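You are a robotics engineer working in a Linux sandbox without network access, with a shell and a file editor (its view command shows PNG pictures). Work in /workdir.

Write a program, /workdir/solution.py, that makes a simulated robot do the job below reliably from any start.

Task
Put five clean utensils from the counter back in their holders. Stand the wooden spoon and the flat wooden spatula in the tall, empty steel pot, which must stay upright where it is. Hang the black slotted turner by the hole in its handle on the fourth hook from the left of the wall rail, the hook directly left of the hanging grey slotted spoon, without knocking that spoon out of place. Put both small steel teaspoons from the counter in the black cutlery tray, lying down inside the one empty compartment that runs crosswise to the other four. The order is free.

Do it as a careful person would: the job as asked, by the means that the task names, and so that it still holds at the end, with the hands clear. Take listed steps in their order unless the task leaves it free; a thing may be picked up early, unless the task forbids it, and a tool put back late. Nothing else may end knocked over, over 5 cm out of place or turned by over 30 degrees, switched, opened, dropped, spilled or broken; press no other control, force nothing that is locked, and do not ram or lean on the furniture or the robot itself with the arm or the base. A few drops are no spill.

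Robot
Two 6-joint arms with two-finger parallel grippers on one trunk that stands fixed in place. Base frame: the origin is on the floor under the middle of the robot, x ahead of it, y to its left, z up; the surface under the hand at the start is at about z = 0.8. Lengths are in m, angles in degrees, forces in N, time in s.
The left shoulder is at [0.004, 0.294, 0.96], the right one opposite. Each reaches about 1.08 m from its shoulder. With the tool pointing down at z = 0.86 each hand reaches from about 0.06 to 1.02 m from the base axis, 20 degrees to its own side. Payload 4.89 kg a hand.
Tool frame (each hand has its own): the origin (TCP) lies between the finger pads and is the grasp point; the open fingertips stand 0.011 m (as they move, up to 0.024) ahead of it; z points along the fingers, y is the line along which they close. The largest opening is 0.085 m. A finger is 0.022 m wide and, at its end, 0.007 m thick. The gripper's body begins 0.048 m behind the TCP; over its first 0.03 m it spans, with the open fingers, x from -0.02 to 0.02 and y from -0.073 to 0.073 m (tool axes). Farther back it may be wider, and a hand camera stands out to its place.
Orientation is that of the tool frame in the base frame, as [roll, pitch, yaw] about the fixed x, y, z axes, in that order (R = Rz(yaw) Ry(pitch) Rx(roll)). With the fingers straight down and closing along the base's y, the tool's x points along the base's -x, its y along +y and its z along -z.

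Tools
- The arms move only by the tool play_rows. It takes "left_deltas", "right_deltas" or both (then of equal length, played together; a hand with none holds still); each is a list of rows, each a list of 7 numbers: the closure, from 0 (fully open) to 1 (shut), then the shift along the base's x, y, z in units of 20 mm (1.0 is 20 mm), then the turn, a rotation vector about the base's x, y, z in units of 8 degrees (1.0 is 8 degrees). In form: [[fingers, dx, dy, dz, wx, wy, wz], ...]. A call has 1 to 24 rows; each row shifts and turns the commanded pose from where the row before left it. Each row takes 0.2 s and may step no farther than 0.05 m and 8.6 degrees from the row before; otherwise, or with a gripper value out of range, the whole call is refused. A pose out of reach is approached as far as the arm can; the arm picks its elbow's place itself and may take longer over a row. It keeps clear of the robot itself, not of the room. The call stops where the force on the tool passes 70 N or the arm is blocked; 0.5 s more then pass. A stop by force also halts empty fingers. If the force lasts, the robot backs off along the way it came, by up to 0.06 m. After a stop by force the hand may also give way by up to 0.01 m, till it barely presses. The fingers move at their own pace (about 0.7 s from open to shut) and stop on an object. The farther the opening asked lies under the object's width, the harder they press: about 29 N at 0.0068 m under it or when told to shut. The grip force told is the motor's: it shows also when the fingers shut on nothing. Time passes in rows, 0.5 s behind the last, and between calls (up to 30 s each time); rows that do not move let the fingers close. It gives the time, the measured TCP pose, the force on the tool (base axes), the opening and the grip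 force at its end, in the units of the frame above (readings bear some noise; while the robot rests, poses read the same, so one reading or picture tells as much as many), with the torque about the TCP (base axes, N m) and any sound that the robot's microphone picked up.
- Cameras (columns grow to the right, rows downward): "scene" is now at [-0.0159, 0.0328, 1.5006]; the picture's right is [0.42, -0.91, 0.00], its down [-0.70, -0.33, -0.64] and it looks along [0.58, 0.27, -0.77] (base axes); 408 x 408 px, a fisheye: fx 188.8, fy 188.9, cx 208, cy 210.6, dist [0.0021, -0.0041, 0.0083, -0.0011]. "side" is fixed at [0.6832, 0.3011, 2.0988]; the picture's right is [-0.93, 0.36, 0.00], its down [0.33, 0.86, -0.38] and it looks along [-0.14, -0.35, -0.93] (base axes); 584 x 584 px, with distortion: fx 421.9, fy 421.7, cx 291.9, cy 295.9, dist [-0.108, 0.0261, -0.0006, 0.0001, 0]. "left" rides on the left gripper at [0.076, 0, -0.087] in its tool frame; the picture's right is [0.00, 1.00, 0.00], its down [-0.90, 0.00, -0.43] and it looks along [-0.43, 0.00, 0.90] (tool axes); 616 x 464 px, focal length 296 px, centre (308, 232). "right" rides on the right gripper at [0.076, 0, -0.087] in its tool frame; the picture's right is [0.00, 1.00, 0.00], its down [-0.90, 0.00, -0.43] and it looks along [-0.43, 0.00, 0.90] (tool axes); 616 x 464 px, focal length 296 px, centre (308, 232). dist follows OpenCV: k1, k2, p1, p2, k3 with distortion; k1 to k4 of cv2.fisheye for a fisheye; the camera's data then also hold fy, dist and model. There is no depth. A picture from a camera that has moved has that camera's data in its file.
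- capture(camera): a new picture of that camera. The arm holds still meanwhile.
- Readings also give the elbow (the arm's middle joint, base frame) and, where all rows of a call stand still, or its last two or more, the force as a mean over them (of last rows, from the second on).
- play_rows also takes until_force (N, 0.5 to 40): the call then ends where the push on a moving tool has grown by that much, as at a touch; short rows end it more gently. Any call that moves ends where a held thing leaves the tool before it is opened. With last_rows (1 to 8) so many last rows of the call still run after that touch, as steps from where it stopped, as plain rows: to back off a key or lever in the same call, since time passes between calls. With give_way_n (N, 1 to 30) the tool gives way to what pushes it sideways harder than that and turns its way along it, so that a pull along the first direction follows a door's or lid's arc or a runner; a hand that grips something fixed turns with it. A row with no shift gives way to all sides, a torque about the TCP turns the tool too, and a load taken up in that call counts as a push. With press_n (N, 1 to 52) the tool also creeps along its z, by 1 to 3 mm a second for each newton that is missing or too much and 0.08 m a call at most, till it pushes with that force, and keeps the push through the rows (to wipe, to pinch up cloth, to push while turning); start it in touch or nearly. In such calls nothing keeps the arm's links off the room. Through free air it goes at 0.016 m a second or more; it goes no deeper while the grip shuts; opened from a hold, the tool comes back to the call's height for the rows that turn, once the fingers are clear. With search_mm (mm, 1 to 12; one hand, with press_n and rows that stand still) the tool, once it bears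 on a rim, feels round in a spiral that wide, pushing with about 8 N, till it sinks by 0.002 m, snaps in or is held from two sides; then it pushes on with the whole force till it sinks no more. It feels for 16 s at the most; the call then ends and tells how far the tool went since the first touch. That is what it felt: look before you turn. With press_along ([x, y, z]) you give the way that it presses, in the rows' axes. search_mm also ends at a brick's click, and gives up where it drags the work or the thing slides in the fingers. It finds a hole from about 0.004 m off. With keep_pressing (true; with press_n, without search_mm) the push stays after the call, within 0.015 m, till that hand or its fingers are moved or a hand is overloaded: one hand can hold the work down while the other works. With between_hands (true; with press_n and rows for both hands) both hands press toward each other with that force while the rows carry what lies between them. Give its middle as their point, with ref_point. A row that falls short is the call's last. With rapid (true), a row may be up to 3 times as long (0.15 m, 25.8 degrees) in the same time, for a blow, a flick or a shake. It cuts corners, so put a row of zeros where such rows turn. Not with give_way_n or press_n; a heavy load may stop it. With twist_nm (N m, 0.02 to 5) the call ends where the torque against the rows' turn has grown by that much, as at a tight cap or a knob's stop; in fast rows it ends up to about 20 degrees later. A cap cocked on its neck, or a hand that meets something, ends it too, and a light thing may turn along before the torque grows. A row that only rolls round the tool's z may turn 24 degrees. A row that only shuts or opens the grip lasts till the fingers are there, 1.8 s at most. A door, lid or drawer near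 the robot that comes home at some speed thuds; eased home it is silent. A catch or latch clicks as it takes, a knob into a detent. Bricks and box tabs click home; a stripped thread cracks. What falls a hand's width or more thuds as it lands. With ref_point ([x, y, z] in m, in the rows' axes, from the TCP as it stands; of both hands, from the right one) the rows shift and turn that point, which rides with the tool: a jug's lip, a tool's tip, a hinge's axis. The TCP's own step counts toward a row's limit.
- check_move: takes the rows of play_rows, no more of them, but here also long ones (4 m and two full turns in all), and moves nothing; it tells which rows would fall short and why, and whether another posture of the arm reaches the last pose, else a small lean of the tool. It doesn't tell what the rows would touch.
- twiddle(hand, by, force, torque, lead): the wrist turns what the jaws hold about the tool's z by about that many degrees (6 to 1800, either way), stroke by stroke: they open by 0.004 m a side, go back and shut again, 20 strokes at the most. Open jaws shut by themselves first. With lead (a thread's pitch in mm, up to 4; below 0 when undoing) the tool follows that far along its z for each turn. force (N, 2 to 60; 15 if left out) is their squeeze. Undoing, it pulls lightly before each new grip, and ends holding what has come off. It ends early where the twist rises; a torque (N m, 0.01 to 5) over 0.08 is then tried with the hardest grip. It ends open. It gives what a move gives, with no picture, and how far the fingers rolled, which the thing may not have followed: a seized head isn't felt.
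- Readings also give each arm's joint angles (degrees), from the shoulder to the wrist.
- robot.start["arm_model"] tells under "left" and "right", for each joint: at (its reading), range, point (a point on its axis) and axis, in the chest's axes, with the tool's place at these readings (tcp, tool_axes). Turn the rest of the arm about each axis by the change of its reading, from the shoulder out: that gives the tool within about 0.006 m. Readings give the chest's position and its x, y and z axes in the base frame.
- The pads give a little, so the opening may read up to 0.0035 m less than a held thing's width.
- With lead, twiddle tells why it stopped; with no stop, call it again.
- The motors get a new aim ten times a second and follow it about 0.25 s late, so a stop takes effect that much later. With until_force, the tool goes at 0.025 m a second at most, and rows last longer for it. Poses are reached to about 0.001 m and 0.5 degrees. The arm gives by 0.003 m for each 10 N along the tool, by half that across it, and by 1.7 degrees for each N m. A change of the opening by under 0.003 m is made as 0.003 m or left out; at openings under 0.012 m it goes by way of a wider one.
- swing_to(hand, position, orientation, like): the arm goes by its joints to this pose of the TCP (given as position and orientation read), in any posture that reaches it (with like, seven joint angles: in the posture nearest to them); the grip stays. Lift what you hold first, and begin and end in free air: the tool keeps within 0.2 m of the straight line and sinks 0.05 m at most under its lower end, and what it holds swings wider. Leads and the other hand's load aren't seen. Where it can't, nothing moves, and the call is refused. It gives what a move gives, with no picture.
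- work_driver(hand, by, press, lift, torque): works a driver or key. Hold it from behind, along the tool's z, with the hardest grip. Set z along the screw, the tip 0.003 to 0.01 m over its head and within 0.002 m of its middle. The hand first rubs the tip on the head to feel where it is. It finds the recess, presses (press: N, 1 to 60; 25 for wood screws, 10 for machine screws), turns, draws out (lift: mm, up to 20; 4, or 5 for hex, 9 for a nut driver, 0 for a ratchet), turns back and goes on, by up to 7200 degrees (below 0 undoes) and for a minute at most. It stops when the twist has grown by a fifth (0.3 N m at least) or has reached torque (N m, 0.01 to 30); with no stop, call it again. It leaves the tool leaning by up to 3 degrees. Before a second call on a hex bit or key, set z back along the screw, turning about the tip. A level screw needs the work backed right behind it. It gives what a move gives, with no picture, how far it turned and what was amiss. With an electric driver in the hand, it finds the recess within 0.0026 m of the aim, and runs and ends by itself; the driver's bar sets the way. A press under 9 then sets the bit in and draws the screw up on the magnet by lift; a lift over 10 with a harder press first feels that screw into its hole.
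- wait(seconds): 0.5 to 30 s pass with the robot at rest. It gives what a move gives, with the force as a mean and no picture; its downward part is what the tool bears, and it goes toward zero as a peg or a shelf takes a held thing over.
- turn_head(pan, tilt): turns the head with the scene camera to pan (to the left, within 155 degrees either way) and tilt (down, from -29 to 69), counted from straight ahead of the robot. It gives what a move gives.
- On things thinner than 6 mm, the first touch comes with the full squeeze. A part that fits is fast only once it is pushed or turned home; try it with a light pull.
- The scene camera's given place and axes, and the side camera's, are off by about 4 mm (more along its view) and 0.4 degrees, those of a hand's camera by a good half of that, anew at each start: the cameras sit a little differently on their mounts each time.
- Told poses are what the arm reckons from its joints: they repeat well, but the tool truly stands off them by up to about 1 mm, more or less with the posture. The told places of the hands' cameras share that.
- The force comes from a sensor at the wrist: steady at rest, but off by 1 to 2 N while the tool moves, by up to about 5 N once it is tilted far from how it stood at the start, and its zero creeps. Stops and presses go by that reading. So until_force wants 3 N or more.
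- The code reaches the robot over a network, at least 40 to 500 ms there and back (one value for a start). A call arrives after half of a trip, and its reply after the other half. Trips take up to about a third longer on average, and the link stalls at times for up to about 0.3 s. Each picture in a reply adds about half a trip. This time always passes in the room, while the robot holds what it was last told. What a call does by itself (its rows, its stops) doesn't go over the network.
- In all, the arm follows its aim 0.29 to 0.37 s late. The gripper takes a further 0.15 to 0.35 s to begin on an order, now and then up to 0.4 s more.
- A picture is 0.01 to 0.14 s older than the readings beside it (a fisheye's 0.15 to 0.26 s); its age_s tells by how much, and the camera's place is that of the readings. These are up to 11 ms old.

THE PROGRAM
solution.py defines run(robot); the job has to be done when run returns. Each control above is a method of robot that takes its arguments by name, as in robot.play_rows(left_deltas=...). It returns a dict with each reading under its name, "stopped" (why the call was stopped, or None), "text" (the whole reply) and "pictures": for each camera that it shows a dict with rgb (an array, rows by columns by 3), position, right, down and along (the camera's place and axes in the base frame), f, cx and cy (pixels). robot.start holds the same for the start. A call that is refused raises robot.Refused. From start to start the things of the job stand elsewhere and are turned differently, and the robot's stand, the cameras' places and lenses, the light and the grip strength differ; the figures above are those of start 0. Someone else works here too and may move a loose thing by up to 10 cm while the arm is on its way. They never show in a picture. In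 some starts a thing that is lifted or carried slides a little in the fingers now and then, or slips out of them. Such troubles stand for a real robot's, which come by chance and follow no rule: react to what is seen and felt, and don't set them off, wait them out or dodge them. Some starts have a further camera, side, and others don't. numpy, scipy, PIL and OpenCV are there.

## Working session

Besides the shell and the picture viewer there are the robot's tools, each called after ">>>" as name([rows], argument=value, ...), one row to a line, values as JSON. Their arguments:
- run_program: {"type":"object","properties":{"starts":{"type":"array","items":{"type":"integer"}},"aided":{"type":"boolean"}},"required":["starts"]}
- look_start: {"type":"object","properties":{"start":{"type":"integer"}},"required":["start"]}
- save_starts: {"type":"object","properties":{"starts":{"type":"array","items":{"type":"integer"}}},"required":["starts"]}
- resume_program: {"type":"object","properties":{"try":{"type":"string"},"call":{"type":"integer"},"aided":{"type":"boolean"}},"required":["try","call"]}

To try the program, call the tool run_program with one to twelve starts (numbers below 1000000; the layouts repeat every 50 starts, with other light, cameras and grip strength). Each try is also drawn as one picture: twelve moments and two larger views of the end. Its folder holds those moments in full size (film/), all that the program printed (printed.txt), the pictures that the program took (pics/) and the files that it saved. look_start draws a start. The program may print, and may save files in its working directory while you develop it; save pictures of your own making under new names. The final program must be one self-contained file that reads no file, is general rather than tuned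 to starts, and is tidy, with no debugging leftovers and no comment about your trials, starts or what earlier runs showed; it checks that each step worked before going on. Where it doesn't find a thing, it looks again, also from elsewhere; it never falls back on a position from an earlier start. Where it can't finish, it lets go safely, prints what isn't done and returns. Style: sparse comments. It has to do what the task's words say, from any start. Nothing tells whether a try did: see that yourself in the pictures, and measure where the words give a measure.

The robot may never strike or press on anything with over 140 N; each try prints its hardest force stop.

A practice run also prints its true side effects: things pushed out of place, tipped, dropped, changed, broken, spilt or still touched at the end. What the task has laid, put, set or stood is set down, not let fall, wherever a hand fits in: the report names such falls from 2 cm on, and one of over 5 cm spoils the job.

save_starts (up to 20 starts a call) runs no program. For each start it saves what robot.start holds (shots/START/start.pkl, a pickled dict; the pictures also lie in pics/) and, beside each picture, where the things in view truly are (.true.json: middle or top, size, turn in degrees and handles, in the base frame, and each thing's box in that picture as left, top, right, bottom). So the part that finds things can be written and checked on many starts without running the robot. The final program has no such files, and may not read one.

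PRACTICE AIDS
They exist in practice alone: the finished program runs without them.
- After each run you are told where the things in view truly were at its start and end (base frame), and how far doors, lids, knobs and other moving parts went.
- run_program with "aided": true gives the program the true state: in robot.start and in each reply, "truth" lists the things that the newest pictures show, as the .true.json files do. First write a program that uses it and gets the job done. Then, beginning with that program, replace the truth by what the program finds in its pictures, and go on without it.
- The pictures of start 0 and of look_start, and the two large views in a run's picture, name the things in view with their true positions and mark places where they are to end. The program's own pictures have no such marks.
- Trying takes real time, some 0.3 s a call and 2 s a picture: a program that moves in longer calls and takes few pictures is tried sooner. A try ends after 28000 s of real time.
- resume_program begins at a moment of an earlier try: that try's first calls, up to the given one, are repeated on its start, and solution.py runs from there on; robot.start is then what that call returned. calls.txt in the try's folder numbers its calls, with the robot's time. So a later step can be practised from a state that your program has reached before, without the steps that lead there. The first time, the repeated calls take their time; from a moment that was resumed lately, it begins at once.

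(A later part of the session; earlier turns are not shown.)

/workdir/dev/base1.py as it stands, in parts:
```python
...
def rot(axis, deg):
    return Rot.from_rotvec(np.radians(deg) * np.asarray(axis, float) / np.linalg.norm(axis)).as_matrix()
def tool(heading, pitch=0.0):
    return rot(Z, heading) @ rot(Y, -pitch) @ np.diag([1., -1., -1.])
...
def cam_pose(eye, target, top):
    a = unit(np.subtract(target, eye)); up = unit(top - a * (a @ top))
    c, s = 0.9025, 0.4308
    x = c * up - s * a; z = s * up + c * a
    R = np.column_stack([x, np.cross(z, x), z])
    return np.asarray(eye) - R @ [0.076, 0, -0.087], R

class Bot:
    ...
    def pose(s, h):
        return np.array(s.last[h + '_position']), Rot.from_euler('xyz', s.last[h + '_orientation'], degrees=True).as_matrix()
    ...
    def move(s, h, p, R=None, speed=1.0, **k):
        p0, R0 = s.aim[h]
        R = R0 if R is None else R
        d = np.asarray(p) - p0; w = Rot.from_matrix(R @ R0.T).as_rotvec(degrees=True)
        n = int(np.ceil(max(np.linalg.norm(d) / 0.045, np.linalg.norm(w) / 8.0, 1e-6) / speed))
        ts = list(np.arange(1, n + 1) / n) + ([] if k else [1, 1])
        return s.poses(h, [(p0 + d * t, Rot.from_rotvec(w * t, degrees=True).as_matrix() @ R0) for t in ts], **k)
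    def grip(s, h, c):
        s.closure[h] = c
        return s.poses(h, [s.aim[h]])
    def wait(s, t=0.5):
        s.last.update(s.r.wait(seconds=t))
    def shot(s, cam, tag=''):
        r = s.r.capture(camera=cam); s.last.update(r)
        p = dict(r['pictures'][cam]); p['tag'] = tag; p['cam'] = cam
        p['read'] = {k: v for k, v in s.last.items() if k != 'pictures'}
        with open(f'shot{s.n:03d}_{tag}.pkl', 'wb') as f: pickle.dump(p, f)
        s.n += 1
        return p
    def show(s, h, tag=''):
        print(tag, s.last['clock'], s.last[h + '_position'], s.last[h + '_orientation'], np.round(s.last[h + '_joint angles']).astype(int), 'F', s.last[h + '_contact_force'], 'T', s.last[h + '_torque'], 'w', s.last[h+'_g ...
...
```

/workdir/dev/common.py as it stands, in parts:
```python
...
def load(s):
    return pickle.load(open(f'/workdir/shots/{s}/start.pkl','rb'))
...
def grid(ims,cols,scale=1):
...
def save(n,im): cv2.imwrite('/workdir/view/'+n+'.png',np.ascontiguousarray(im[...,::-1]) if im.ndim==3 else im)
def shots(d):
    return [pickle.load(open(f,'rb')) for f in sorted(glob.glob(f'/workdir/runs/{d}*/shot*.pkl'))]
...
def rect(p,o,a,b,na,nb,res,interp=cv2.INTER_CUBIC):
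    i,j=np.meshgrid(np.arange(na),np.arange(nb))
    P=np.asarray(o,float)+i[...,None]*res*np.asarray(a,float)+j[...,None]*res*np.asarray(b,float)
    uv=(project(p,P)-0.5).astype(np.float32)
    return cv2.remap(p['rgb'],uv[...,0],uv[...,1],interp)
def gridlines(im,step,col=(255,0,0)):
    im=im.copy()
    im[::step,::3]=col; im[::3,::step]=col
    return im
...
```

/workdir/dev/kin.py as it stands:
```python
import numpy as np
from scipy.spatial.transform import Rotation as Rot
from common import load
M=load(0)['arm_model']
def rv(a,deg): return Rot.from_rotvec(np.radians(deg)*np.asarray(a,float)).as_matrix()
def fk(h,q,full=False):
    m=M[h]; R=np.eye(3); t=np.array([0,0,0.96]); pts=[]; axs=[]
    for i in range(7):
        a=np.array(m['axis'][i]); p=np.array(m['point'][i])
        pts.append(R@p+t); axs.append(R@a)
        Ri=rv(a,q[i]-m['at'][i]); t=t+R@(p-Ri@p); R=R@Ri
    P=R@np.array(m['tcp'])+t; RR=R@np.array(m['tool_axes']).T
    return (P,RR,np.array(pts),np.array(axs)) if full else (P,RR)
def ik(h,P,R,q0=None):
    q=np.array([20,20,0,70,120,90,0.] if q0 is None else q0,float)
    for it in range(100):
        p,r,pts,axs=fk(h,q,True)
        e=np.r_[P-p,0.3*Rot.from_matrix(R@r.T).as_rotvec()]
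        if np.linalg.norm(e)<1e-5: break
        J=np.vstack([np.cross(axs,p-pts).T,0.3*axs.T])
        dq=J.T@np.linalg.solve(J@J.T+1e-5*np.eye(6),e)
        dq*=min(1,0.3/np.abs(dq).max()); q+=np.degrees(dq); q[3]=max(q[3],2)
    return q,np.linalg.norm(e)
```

View /workdir/view/a.png

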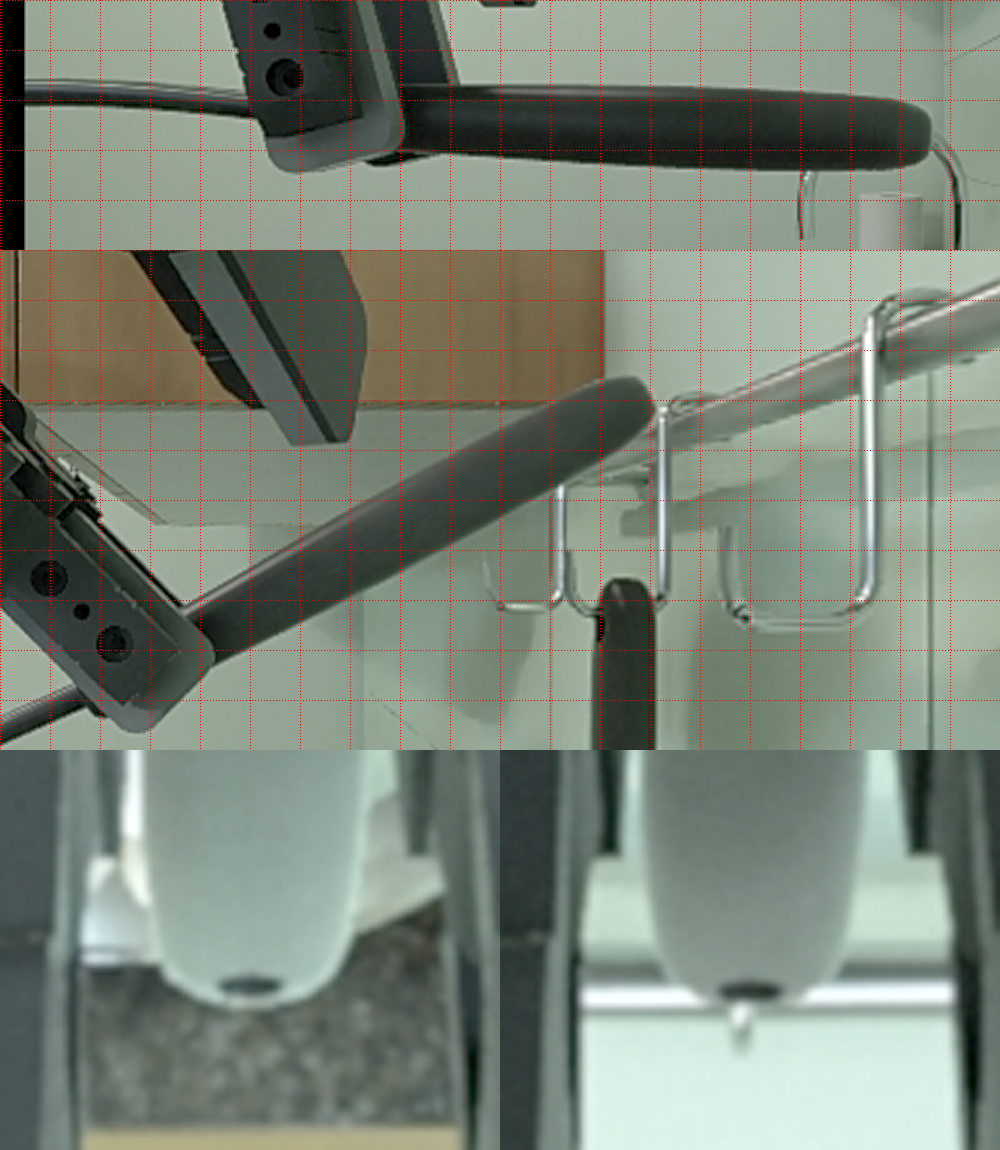

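```bash
cd /workdir/dev; cat > path.py <<'E'
import numpy as np
# wire centre line relative to the prong tip, mm
def wire():
    pts=[np.array([0,0.])]; ang=np.radians(-84)
    for s in np.arange(0,45,0.25):
        if 12.5<s: ang=min(ang+0.25/7.0,0)
        pts.append(pts[-1]+0.25*np.array([np.cos(ang),np.sin(ang)]))
    return np.array(pts)
W=wire()
def clear(c,beta,L=11,t=14,d=3.5):
    b=np.radians(beta); u=np.array([np.sin(b),np.cos(b)]); n=np.array([-np.cos(b),np.sin(b)])
    q=W[:140]-c; a=q@u; h=q@n
    dx=L/2-np.abs(a); dy=np.abs(h)-t/2
    dist=np.where(dy<0,dx,np.where(dx>0,np.hypot(dx,dy),dy))
    dist=np.where((a>15),9,dist)
    return dist.min()-d/2
if __name__=='__main__':
  print(W[::16].round(1).tolist())
  for bmax in (70,62,55):
    print('bmax',bmax)
    for s in range(0,30,3):
        i=int(s*4); p=W[i]; tg=W[i+1]-W[i]; nr=np.array([-tg[1],tg[0]])/0.25
        best=max((clear(p+o*nr,b),b,o) for b in range(0,bmax+1) for o in np.arange(-4,4,0.1))
        print(s,np.round(p+best[2]*nr,1),best[1],round(best[0],2))
E
python3 path.py; cat ../runs/005_start0/calls.txt | tail -8
```

```text
[[0.0, 0.0], [0.4, -4.0], [0.8, -8.0], [1.3, -11.9], [2.5, -15.7], [5.5, -18.2], [9.4, -18.8], [13.4, -18.8], [17.4, -18.8], [21.4, -18.8], [25.4, -18.8], [29.4, -18.8]]
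bmax 70
0 [-0.9 -0.1] 70 2.79
3 [-0.3 -3. ] 70 2.44
6 [ 0.4 -6. ] 70 2.1
9 [ 1.3 -8.9] 70 2.28
12 [  2.4 -11.8] 61 1.78
15 [  3.9 -13.9] 50 1.36
18 [  5.4 -15.2] 42 1.24
21 [  7.  -16.4] 33 1.34
24 [  9.4 -17.8] 21 1.88
27 [ 12.4 -18.6] 7 3.0
bmax 62
0 [-1.6 -0.2] 62 2.27
3 [-0.7 -3.1] 62 1.7
6 [ 0.3 -6. ] 62 1.21
9 [ 1.5 -8.9] 62 1.33
12 [  2.4 -11.8] 61 1.78
15 [  3.9 -13.9] 50 1.36
18 [  5.4 -15.2] 42 1.24
21 [  7.  -16.4] 33 1.34
24 [  9.4 -17.8] 21 1.88
27 [ 12.4 -18.6] 7 3.0
bmax 55
0 [-2.2 -0.2] 55 1.83
3 [-1.1 -3.1] 55 1.07
6 [ 0.1 -6. ] 55 0.4
9 [ 1.7 -8.9] 55 0.41
12 [  2.8 -11.8] 55 1.17
15 [  3.9 -13.9] 50 1.36
18 [  5.4 -15.2] 42 1.24
21 [  7.  -16.4] 33 1.34
24 [  9.4 -17.8] 21 1.88
27 [ 12.4 -18.6] 7 3.0
14 24.4 s play_rows
15 26.1 s play_rows
16 26.1 s capture
17 28.4 s play_rows
18 31.8 s play_rows
19 31.9 s capture
20 34.3 s play_rows
21 34.4 s capture
```

```bash
cd /workdir; cat dev/base1.py - > solution.py <<'E'

def run(robot):
    b = Bot(robot, {'left': 0., 'right': 1.})
    b.aim['right'] = b.pose('right')
    H = np.array([-0.0928, 0.0, 0.0446]); P = np.array([0.873, -0.0567, 1.4225]); gam = 17.5
    def at(dx, dz, beta):
        R = tool(180, -(90 - beta + gam))
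        return P + [dx / 1000, 0, dz / 1000] - R @ H, R
    b.move('right', *at(-25, 20, 65), speed=0.3)
    b.move('right', *at(-3, 14, 65), speed=0.1); b.show('right'); b.shot('left', 'h'); b.shot('right', 'h')
    for w in [(-3, 6.5, 65), (-1.3, 0, 65), (0.3, -6, 65), (2.4, -11.8, 61), (3.9, -13.9, 50), (5.4, -15.2, 42), (7, -16.4, 33), (9.4, -17.8, 21), (12.4, -18.6, 10), (14, -19.5, 2)]:
        b.move('right', *at(*w), speed=0.15); b.show('right', w); b.shot('left', 'p')
        if np.linalg.norm(b.last['right_contact_force']) > 25: return
    b.grip('right', 0.6); b.shot('left', 'p')
    p, R = b.aim['right']
    b.move('right', p - 0.1 * R[:, 2], speed=0.3); b.shot('left', 'p'); b.shot('right', 'p')
E
```

```text
(no output)
```

>>> resume_program(try="005_start0", call=21, aided=true)

```text
start 0: the program ran to its end; ended at 66 s after 29 calls; force stops 0; side effects: none; picture: runs/006_start0/film.png
truly, at the start (base frame, m): wooden spoon middle [0.32, 0.12, 0.808], turned -90.0 degrees; oil pot top [0.511, 0.197, 0.804], turned -5.0 degrees; wooden spatula middle [0.24, 0.12, 0.806], turned -90.0 degrees; turner middle [0.54, -0.01, 0.81], turned -180.0 degrees; fourth utensil rail hook top [0.887, -0.057, 1.405], turned -90.0 degrees; teaspoon middle [0.663, 0.157, 0.807], turned 89.0 degrees; cutlery tray top [0.39, -0.092, 0.804], turned 0.0 degrees; teaspoon middle [0.584, -0.215, 0.807], turned -100.0 degrees; slotted spoon middle [0.888, -0.15, 1.247], turned 173.0 degrees
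truly, at the end (base frame, m): wooden spoon middle [0.32, 0.12, 0.808], turned -90.0 degrees; oil pot top [0.511, 0.197, 0.804], turned -5.0 degrees; wooden spatula middle [0.24, 0.12, 0.806], turned -90.0 degrees; turner middle [0.886, -0.057, 1.246], turned 2.0 degrees; fourth utensil rail hook top [0.887, -0.057, 1.405], turned -90.0 degrees; teaspoon middle [0.663, 0.157, 0.807], turned 89.0 degrees; cutlery tray top [0.39, -0.092, 0.804], turned 0.0 degrees; teaspoon middle [0.584, -0.215, 0.807], turned -100.0 degrees; slotted spoon middle [0.888, -0.15, 1.247], turned 173.0 degrees; socket switch middle [0.931, -0.235, 1.067], turned to -7.0 degrees (shut -7.0, open 7.0)
truly, parts that move: right burner knob turns from 0 (shut) to 170 (open) degrees: -0 at the start, -0 to -0 on the way, -0 at the end; top right unit drawer slides from 0 (shut) to 595 (open) mm: 0 at the start, 0 to 0 on the way, 0 at the end; socket switch turns from -7 (shut) to 7 (open) degrees: -7 at the start, -7 to -7 on the way, -7 at the end; second socket switch turns from -7 (shut) to 7 (open) degrees: 7 at the start, 7 to 7 on the way, 7 at the end
 37.9 [0.7719, -0.0565, 1.4063] [179.8, 42.9, 179.8] [ 22  33   0  26 100 105  16] F [0.0, 0.8, -3.2] T [-0.06, -0.23, -0.04] w 0.02 28.6
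(-3, 6.5, 65) 39.5 [0.7717, -0.0567, 1.399] [179.8, 42.9, 179.8] [ 22  32   0  29 102 105  16] F [0.2, 1.0, -3.0] T [-0.06, -0.17, -0.04] w 0.02 28.7
(-1.3, 0, 65) 40.8 [0.7729, -0.0562, 1.3926] [179.8, 42.9, 179.8] [ 22  31   0  31 103 105  16] F [-0.3, 1.1, -2.9] T [-0.07, -0.23, -0.06] w 0.02 29.3
(0.3, -6, 65) 42.1 [0.7749, -0.0564, 1.3866] [179.9, 42.9, 179.8] [ 22  31   0  33 104 105  16] F [0.2, 1.4, -3.1] T [-0.11, -0.21, -0.1] w 0.02 28.5
(2.4, -11.8, 61) 44.0 [0.7789, -0.0565, 1.3743] [179.8, 46.6, 179.9] [ 22  28   0  42 114 106  16] F [0.0, 1.2, -3.2] T [-0.1, -0.26, -0.08] w 0.02 28.6
(3.9, -13.9, 50) 47.1 [0.7888, -0.0567, 1.3538] [-180.0, 57.8, 180.0] [ 23  25   0  57 138 109  12] F [-0.1, 2.5, -3.9] T [-0.12, -0.37, -0.28] w 0.02 28.9
(5.4, -15.2, 42) 49.6 [0.7991, -0.0569, 1.3411] [179.1, 65.7, 179.4] [ 23  25   0  64 153 110  10] F [0.0, 1.8, -4.7] T [-0.05, -0.46, -0.19] w 0.02 29.0
(7, -16.4, 33) 52.4 [0.8118, -0.0571, 1.3283] [179.2, 74.7, 179.6] [ 23  28   0  68 169 111   6] F [-0.4, 2.7, -4.5] T [-0.03, -0.52, -0.32] w 0.02 28.7
(9.4, -17.8, 21) 55.7 [0.8318, -0.0567, 1.3138] [178.5, 86.7, 178.8] [ 22  34   0  68 189 112   1] F [-0.6, 3.3, -5.1] T [0.02, -0.58, -0.4] w 0.02 29.2
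(12.4, -18.6, 10) 58.8 [0.8528, -0.0562, 1.305] [0.5, 82.1, 0.9] [ 22  42   0  63 204 111  -3] F [-0.7, 3.0, -4.3] T [0.12, -0.44, -0.36] w 0.02 28.8
(14, -19.5, 2) 61.3 [0.8684, -0.057, 1.3009] [-0.3, 74.1, 0.0] [ 21  48   0  57 212 110  -6] F [-0.5, 3.2, -4.5] T [0.17, -0.47, -0.34] w 0.02 28.4
```

```bash
cd /workdir/dev; cat > t6.py <<'E'
from common import *
import sys
S=[p for p in shots(sys.argv[1]) if p['cam']=='left']
def g(im,gam=0.6): return (255*(im/255.)**gam).astype(np.uint8)
save('a',grid([g(rect(p,[0.835,-0.057,1.455],[1,0,0],[0,0,-1],320,320,0.00025)) for p in S],5))
E
python3 t6.py 006
```

```text
(no output)
```

View /workdir/view/a.png

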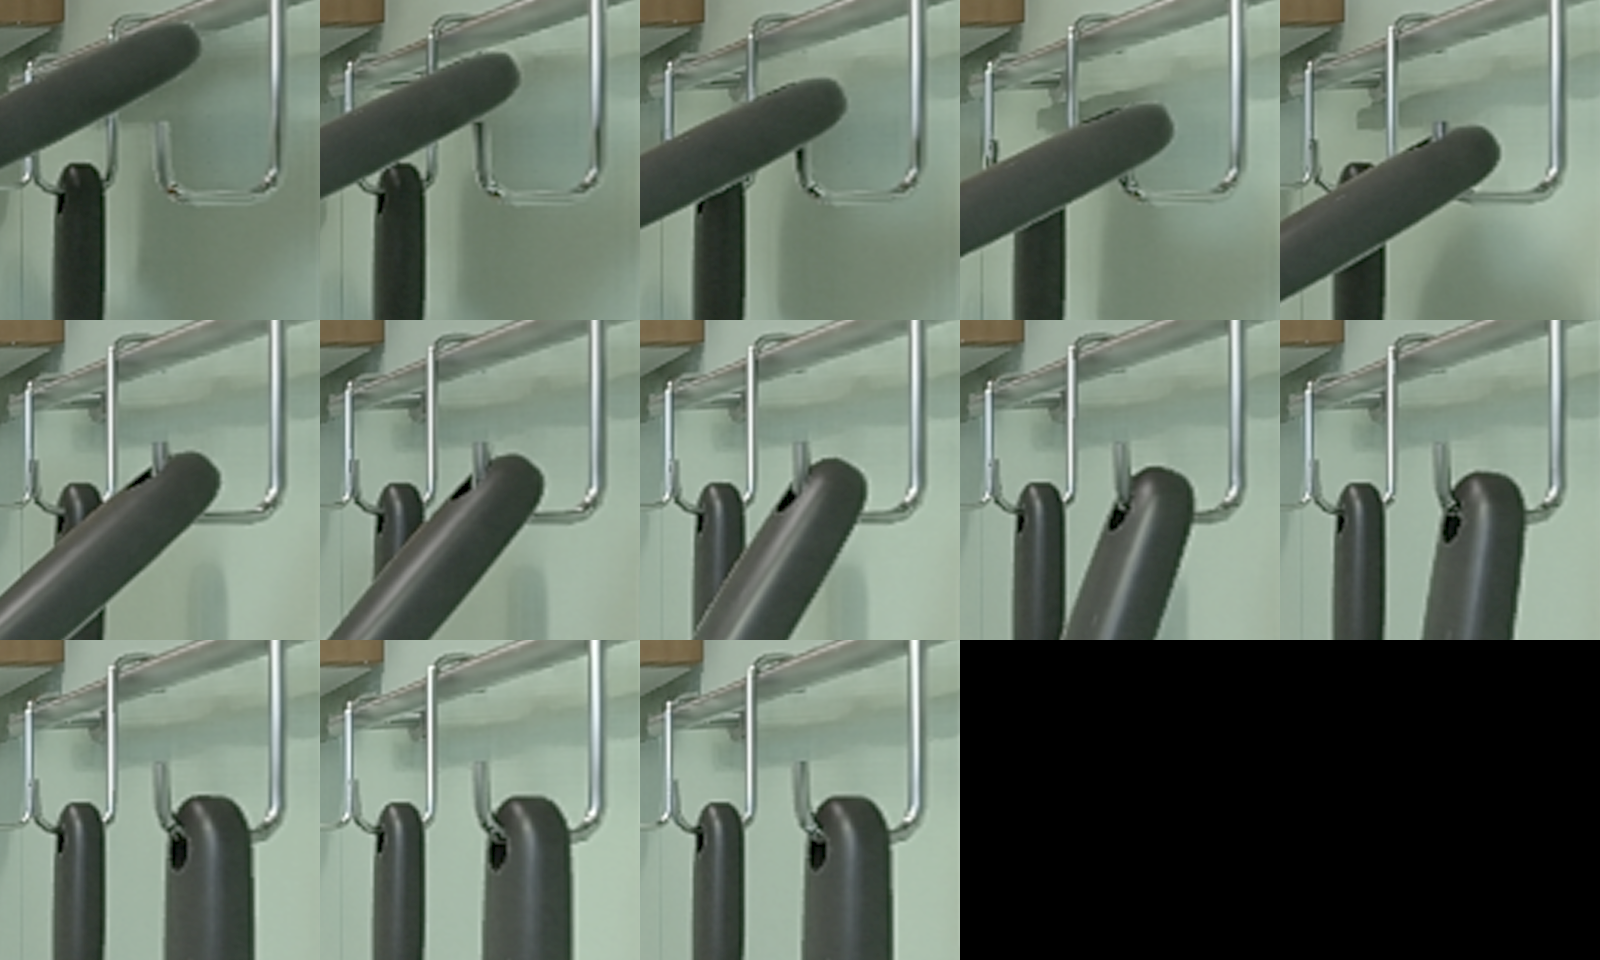

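```bash
cd /workdir
cat dev/base1.py - > solution.py <<'E'

def run(robot):
    b = Bot(robot, {'left': 0., 'right': 1.})
    b.aim['right'] = b.pose('right')
    H = np.array([-0.0928, 0.0, 0.0446]); P = np.array([0.873, -0.0567, 1.4225]); gam = 17.5
    def at(dx, dz, beta):
        R = tool(180, -(90 - beta + gam))
        return P + [dx / 1000, 0, dz / 1000] - R @ H, R
    b.move('right', *at(-25, 20, 65), speed=0.3)
    b.move('right', *at(-3, 14, 65), speed=0.1)
    def F():
        b.wait(0.5); return np.array(b.last['right_contact_force'])
    for w in [(-3, 6.5, 65), (-1.3, 0, 65), (0.3, -6, 65),(0.3, -6, 55), (2.4, -11.8, 55), (3.9, -13.9, 50), (5.4, -15.2, 42), (7, -16.4, 33), (9.4, -17.8, 21), (12.4, -18.6, 10), (14, -18.5, 2)]:
        b.move('right', *at(*w), speed=0.3)
        if w in [(-1.3, 0, 65), (0.3, -6, 65),(0.3, -6, 55), (5.4, -15.2, 42), (14, -18.5, 2)]:
            f0 = F(); p, R = at(*w); u = np.array([np.sin(np.radians(w[2])), 0, np.cos(np.radians(w[2]))])
            print(w, f0)
            for nm, d in [('+u', u), ('-u', -u)] + ([('+y', Y), ('-y', -Y)] if w[2] == 65 and w[1] == -6 else []):
                o = []
                for k in range(1, 9):
                    b.move('right', p + d * k * 0.001, R); f = np.array(b.last['right_contact_force']) - f0; o.append(round(float(f @ d), 1))
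                    if np.linalg.norm(f) > 2.5: break
                print('  ', nm, o, np.round(f, 1))
                b.move('right', p, R)
E
```

```text
(no output)
```

>>> resume_program(try="005_start0", call=21, aided=true)

```text
start 0: the program ran to its end; ended at 119 s after 65 calls; force stops 1, the hardest at 76 N; side effects: turner is still touched; picture: runs/007_start0/film.png
truly, at the start (base frame, m): wooden spoon middle [0.32, 0.12, 0.808], turned -90.0 degrees; oil pot top [0.511, 0.197, 0.804], turned -5.0 degrees; wooden spatula middle [0.24, 0.12, 0.806], turned -90.0 degrees; turner middle [0.54, -0.01, 0.81], turned -180.0 degrees; fourth utensil rail hook top [0.887, -0.057, 1.405], turned -90.0 degrees; teaspoon middle [0.663, 0.157, 0.807], turned 89.0 degrees; cutlery tray top [0.39, -0.092, 0.804], turned 0.0 degrees; teaspoon middle [0.584, -0.215, 0.807], turned -100.0 degrees; slotted spoon middle [0.888, -0.15, 1.247], turned 173.0 degrees
truly, at the end (base frame, m): wooden spoon middle [0.32, 0.12, 0.808], turned -90.0 degrees; oil pot top [0.511, 0.197, 0.804], turned -5.0 degrees; wooden spatula middle [0.24, 0.12, 0.806], turned -90.0 degrees; turner middle [0.832, -0.059, 1.269], turned -175.0 degrees; fourth utensil rail hook top [0.887, -0.057, 1.405], turned -90.0 degrees; cutlery tray top [0.39, -0.092, 0.804], turned 0.0 degrees; teaspoon middle [0.584, -0.215, 0.807], turned -100.0 degrees; slotted spoon middle [0.888, -0.15, 1.247], turned 173.0 degrees
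truly, parts that move: socket switch turns from -7 (shut) to 7 (open) degrees: -7 at the start, -7 to -7 on the way, -7 at the end; second socket switch turns from -7 (shut) to 7 (open) degrees: 7 at the start, 7 to 7 on the way, 7 at the end
(-1.3, 0, 65) [ 0.4  1.7 -2.8]
   +u [-0.1, -0.5, -0.4, -3.0] [-2.7  0.1 -1.4]
   -u [-0.5, -2.8] [2.6 0.7 1. ]
(0.3, -6, 65) [ 0.   1.7 -2.6]
   +u [-0.4, -0.1, -1.9, -6.0] [-5.5 -0.6 -2.3]
   -u [-2.6] [2.6 0.1 0.5]
   +y [-1.0, -1.1, -2.4] [ 2.  -2.4  0.2]
   -y [-1.0] [2.3 1.  0.5]
(0.3, -6, 55) [ 4.4  3.3 -1.1]
   +u [-4.6] [-4.1 -1.8 -2.1]
   -u [-3.0] [ 2.4 -1.4  1.8]
STOP None [-0.002  -0.0009  0.0079]
STOP None [-0.0097  0.0004  0.0145]
(5.4, -15.2, 42) [-14.2   2.2  28. ]
   +u [-2.9] [ 0.5 -1.  -4.4]
   -u [-4.7] [ 7.7  0.3 -0.6]
STOP None [ 0.0104  0.0001 -0.021 ]
STOP None [-0.0067  0.0008  0.001 ]
STOP None [-0.024   0.0007  0.0109]
STOP stopped in row 2 (right hand): the force on the tool passed its limit at 76 N (the readings are from after the stop); the commanded pose is now the measured one [-0.0314  0.0023  0.0098]
(14, -18.5, 2) [-0.4  3.5 -5.2]
   +u [1.0, 0.8, 0.4, 0.6, 0.5, 0.4, 0.2, -0.1] [-0.7  0.6 -0.1]
   -u [-0.3, -0.4, -0.5, -0.5, -0.5, -0.8, -0.9, -0.8] [-0.4 -0.1  0.8]
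```

```bash
cd /workdir/dev
cat > t7.py <<'E'
from kin import *
from base1 import tool,rot,Y,Z
def reach(h,P,R):
    s=np.array([0.06,0.42 if h=='left' else -0.42,0.96]); W=P-0.2422*R[:,2]-s
    sg=1 if h=='right' else -1
    az=np.arctan2(W[1],W[0])-sg*np.arcsin(0.127/np.hypot(W[0],W[1]))
    ax=np.array([-np.sin(az),np.cos(az),0]); d5=np.cross(R[:,2],ax); d5/=np.linalg.norm(d5)
    w1=W-0.1001*d5-sg*0.127*ax
    return np.linalg.norm(w1), w1+s
for tip in [(0.923,-0.007,1.4225),(0.923,-0.057,1.4225),(0.873,-0.007,1.4225)]:
  for g in (0.095,0.135):
    for gam in (17.5,22.5,27.5):
      for head in (0,10):
        o=[]
        for dx,dz,beta in [(-3,12,70),(-3,12,66),(-3,12,62),(12,-18,10),(14,-19,2)]:
            th=90-beta+gam; hd=head if beta>50 else 0
            R=rot(Z,hd)@tool(180,-th); u=rot(Z,hd)@np.array([np.sin(np.radians(beta)),0,np.cos(np.radians(beta))])
            P=np.array(tip)+[dx/1000,0,dz/1000]-g*u-0.016*R[:,2]
            o.append(round(reach('right',P,R)[0],3))
        print(tip,g,gam,head,np.array(o))
q,e=ik('right',P,R); print(q,fk('right',q,True)[2][4],reach('right',P,R))
E
python3 t7.py
```

```text
(0.923, -0.007, 1.4225) 0.095 17.5 0 [0.875 0.855 0.837 0.765 0.789]
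(0.923, -0.007, 1.4225) 0.095 17.5 10 [0.86  0.839 0.82  0.765 0.789]
(0.923, -0.007, 1.4225) 0.095 22.5 0 [0.854 0.835 0.817 0.772 0.799]
(0.923, -0.007, 1.4225) 0.095 22.5 10 [0.837 0.818 0.799 0.772 0.799]
(0.923, -0.007, 1.4225) 0.095 27.5 0 [0.834 0.816 0.799 0.781 0.811]
(0.923, -0.007, 1.4225) 0.095 27.5 10 [0.816 0.797 0.78  0.781 0.811]
(0.923, -0.007, 1.4225) 0.135 17.5 0 [0.843 0.822 0.803 0.75  0.779]
(0.923, -0.007, 1.4225) 0.135 17.5 10 [0.825 0.803 0.783 0.75  0.779]
(0.923, -0.007, 1.4225) 0.135 22.5 0 [0.822 0.802 0.783 0.757 0.791]
(0.923, -0.007, 1.4225) 0.135 22.5 10 [0.802 0.781 0.762 0.757 0.791]
(0.923, -0.007, 1.4225) 0.135 27.5 0 [0.801 0.782 0.765 0.767 0.804]
(0.923, -0.007, 1.4225) 0.135 27.5 10 [0.781 0.761 0.743 0.767 0.804]
(0.923, -0.057, 1.4225) 0.095 17.5 0 [0.855 0.835 0.816 0.739 0.762]
(0.923, -0.057, 1.4225) 0.095 17.5 10 [0.842 0.821 0.801 0.739 0.762]
(0.923, -0.057, 1.4225) 0.095 22.5 0 [0.833 0.814 0.796 0.745 0.772]
(0.923, -0.057, 1.4225) 0.095 22.5 10 [0.819 0.799 0.78  0.745 0.772]
(0.923, -0.057, 1.4225) 0.095 27.5 0 [0.812 0.794 0.777 0.754 0.785]
(0.923, -0.057, 1.4225) 0.095 27.5 10 [0.797 0.778 0.76  0.754 0.785]
(0.923, -0.057, 1.4225) 0.135 17.5 0 [0.822 0.801 0.781 0.722 0.752]
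(0.923, -0.057, 1.4225) 0.135 17.5 10 [0.806 0.784 0.764 0.722 0.752]
(0.923, -0.057, 1.4225) 0.135 22.5 0 [0.8   0.78  0.761 0.73  0.764]
(0.923, -0.057, 1.4225) 0.135 22.5 10 [0.783 0.762 0.742 0.73  0.764]
(0.923, -0.057, 1.4225) 0.135 27.5 0 [0.779 0.76  0.742 0.739 0.777]
(0.923, -0.057, 1.4225) 0.135 27.5 10 [0.761 0.741 0.722 0.739 0.777]
(0.873, -0.007, 1.4225) 0.095 17.5 0 [0.845 0.825 0.806 0.726 0.749]
(0.873, -0.007, 1.4225) 0.095 17.5 10 [0.829 0.808 0.788 0.726 0.749]
(0.873, -0.007, 1.4225) 0.095 22.5 0 [0.824 0.804 0.786 0.732 0.759]
(0.873, -0.007, 1.4225) 0.095 22.5 10 [0.806 0.786 0.767 0.732 0.759]
(0.873, -0.007, 1.4225) 0.095 27.5 0 [0.803 0.785 0.768 0.741 0.77 ]
(0.873, -0.007, 1.4225) 0.095 27.5 10 [0.785 0.765 0.748 0.741 0.77 ]
(0.873, -0.007, 1.4225) 0.135 17.5 0 [0.814 0.793 0.773 0.71  0.739]
(0.873, -0.007, 1.4225) 0.135 17.5 10 [0.795 0.773 0.752 0.71  0.739]
(0.873, -0.007, 1.4225) 0.135 22.5 0 [0.793 0.772 0.753 0.717 0.75 ]
(0.873, -0.007, 1.4225) 0.135 22.5 10 [0.772 0.751 0.731 0.717 0.75 ]
(0.873, -0.007, 1.4225) 0.135 27.5 0 [0.772 0.752 0.734 0.727 0.763]
(0.873, -0.007, 1.4225) 0.135 27.5 10 [0.75  0.73  0.711 0.727 0.763]
[ 24.29171958  61.38300188   0.          42.60749008 221.61830699
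 111.78832598 -10.99845469] [ 0.74386352 -0.10373452  1.06888918] (np.float64(0.7626505558703128), array([ 0.74489565, -0.10264881,  1.06882115]))
```

```bash
cd /workdir/dev
cat > t8.py <<'E'
from common import *
S=shots('004'); T=shots('003')
def g(im,gam=0.6): return (255*(im/255.)**gam).astype(np.uint8)
def loc(p,c,yaw,z,L,W,r):
    a=np.array([np.cos(np.radians(yaw)),np.sin(np.radians(yaw)),0]); b=np.array([-a[1],a[0],0])
    return gridlines(g(rect(p,np.array([c[0],c[1],z])-a*L/2+b*W/2,a,-b,int(round(L/r)),int(round(W/r)),r)),int(round(0.01/r)))
a=loc(S[12],(0.32,0.12),-90,0.808,0.32,0.06,0.00025)
b=loc(S[12],(0.24,0.12),-90,0.806,0.32,0.08,0.00025)
c=loc(S[14],(0.663,0.157),89,0.807,0.16,0.04,0.000125)
d=loc(S[9],(0.54,-0.01),180,0.802,0.34,0.10,0.00025)[:,80:]
save('a',np.vstack([a,b,c,d]))
E
python3 t8.py
```

```text
(no output)
```

View /workdir/view/a.png

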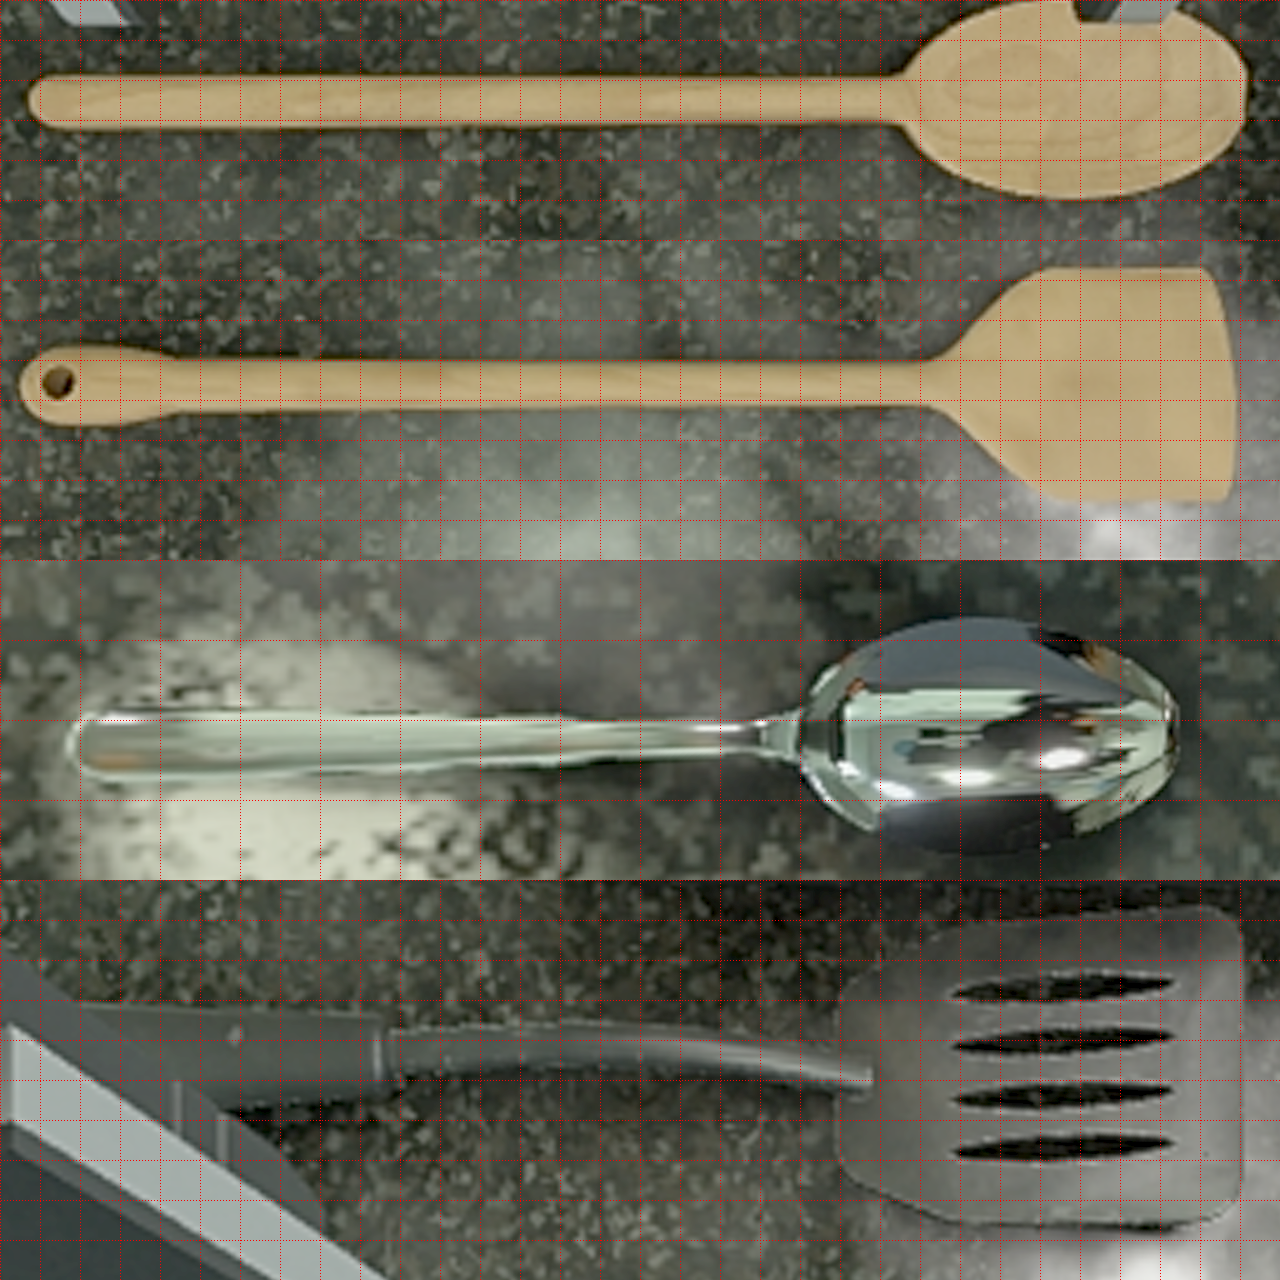

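```bash
cd /workdir/dev
cat > t9.py <<'E'
from common import *
S=shots('004'); T=shots('003')
def g(im,gam=0.6): return (255*(im/255.)**gam).astype(np.uint8)
r=0.0005
a=gridlines(g(rect(S[3],[0.56,-0.03,0.85],[0,-1,0],[-1,0,0],800,680,r)),40)
b=gridlines(g(rect(T[3],[0.56,-0.03,0.85],[0,-1,0],[-1,0,0],800,680,r)),40)
L=load(0)['pictures']['left']; L5=load(5)['pictures']['left']
c=gridlines(g(rect(L5,[0.94,0.28,0.864],[0,-1,0],[-1,0,0],800,500,r)),40)
d=np.hstack([cv2.resize(g(load(s)['pictures'][h]['rgb'][275:400,110:210]),None,fx=4,fy=4,interpolation=cv2.INTER_CUBIC) for s,h in ((0,'left'),(3,'right'))])
save('a',np.vstack([np.hstack([a,b]),np.hstack([c,d])]))
E
python3 t9.py
```

```text
(no output)
```

View /workdir/view/a.png

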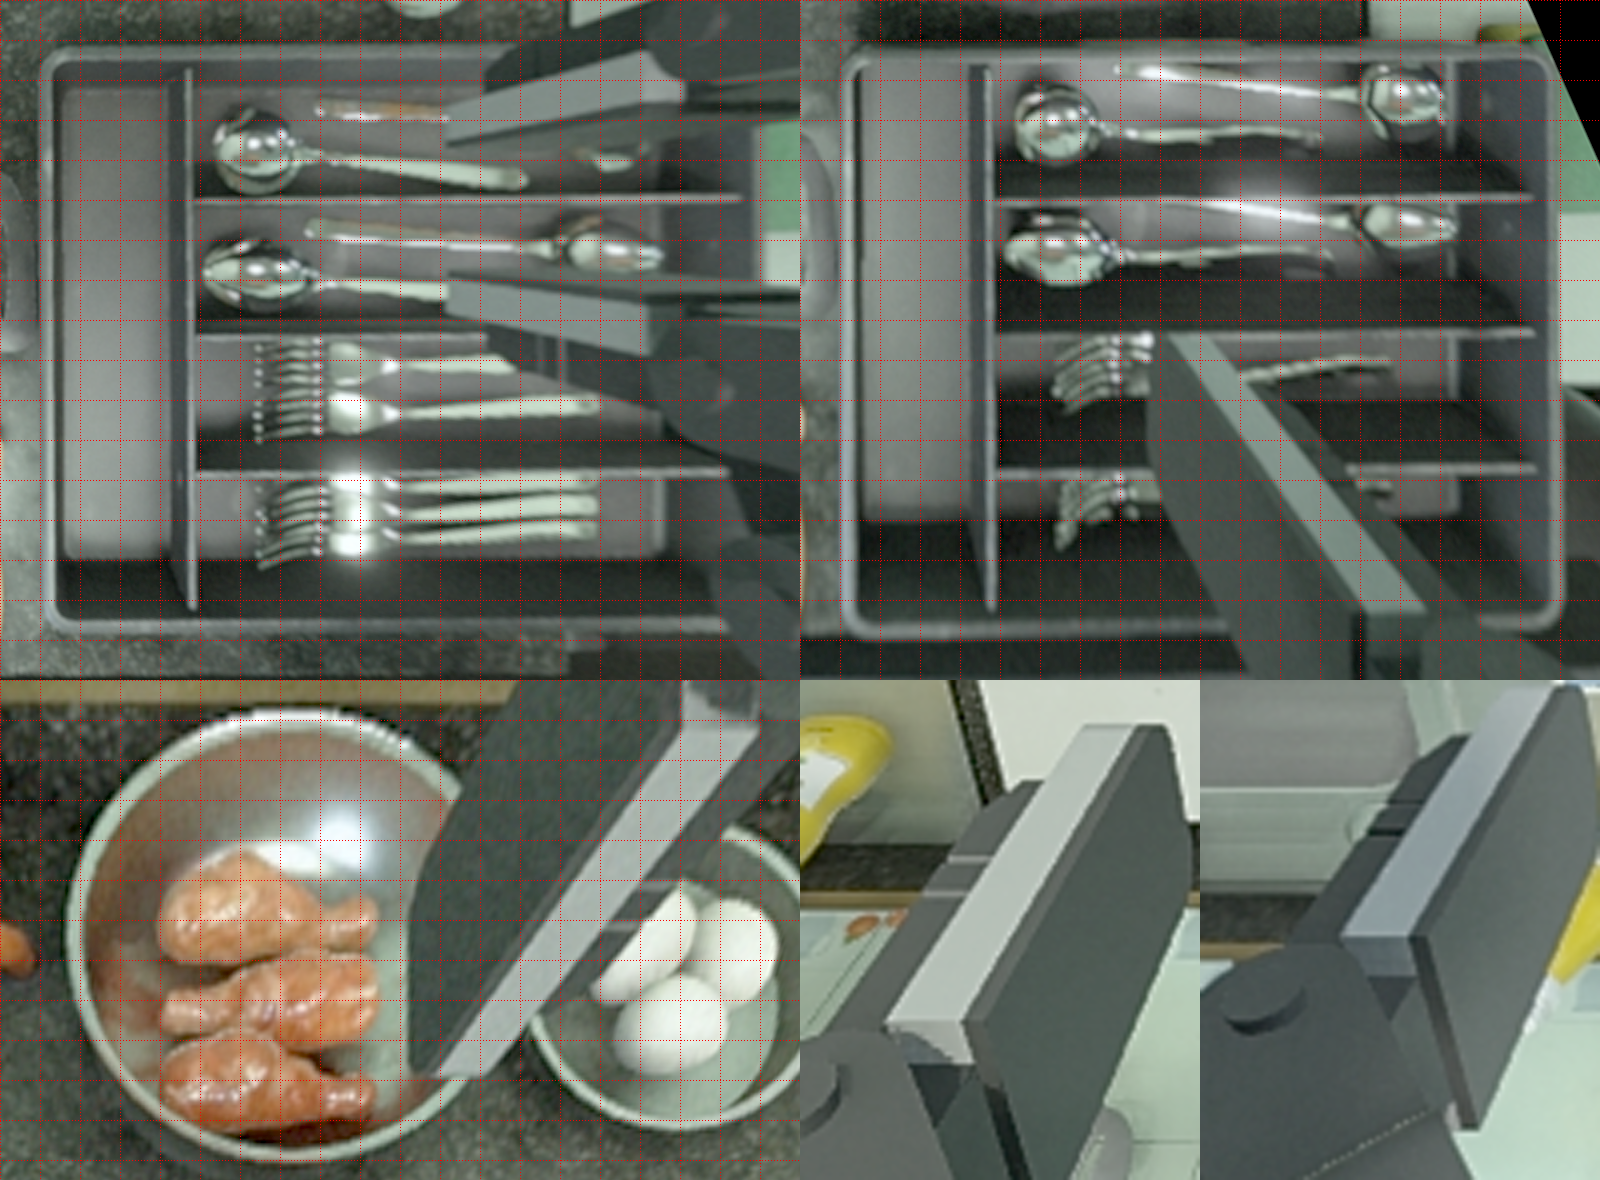

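```bash
cd /workdir
cat dev/base1.py - > solution.py <<'E'

def run(robot):
    b = Bot(robot)
    def both(goals):
        n = 1; ds = {}
        for h, (p, R) in goals.items():
            p0, R0 = b.aim[h]
            ds[h] = (np.asarray(p) - p0, Rot.from_matrix(R @ R0.T).as_rotvec(degrees=True))
            n = max(n, int(np.ceil(np.linalg.norm(ds[h][0]) / 0.045)), int(np.ceil(np.linalg.norm(ds[h][1]) / 8)))
            b.aim[h] = (np.asarray(p, float), R)
        rows = {h + '_deltas': [[0., *map(float, d / n / 0.02), *map(float, w / n / 8)]] * n + [[0.] * 7] * 2 for h, (d, w) in ds.items()}
        b.last.update(robot.play_rows(**rows))
        if b.last['stopped']: print(b.last['stopped'])
    for x in (0.34, 0.57):
        both({'left': ([x, 0.18, 1.14], tool(180)), 'right': ([x, -0.2, 1.14], tool(180))})
        b.shot('left', 'survey'); b.shot('right', 'survey')
    both({'left': ([0.58, 0.12, 1.36], tool(180, -80)), 'right': ([0.58, -0.17, 1.36], tool(180, -80))})
    b.show('left'); b.show('right')
    b.shot('left', 'rail'); b.shot('right', 'rail')
E
```

```text
(no output)
```

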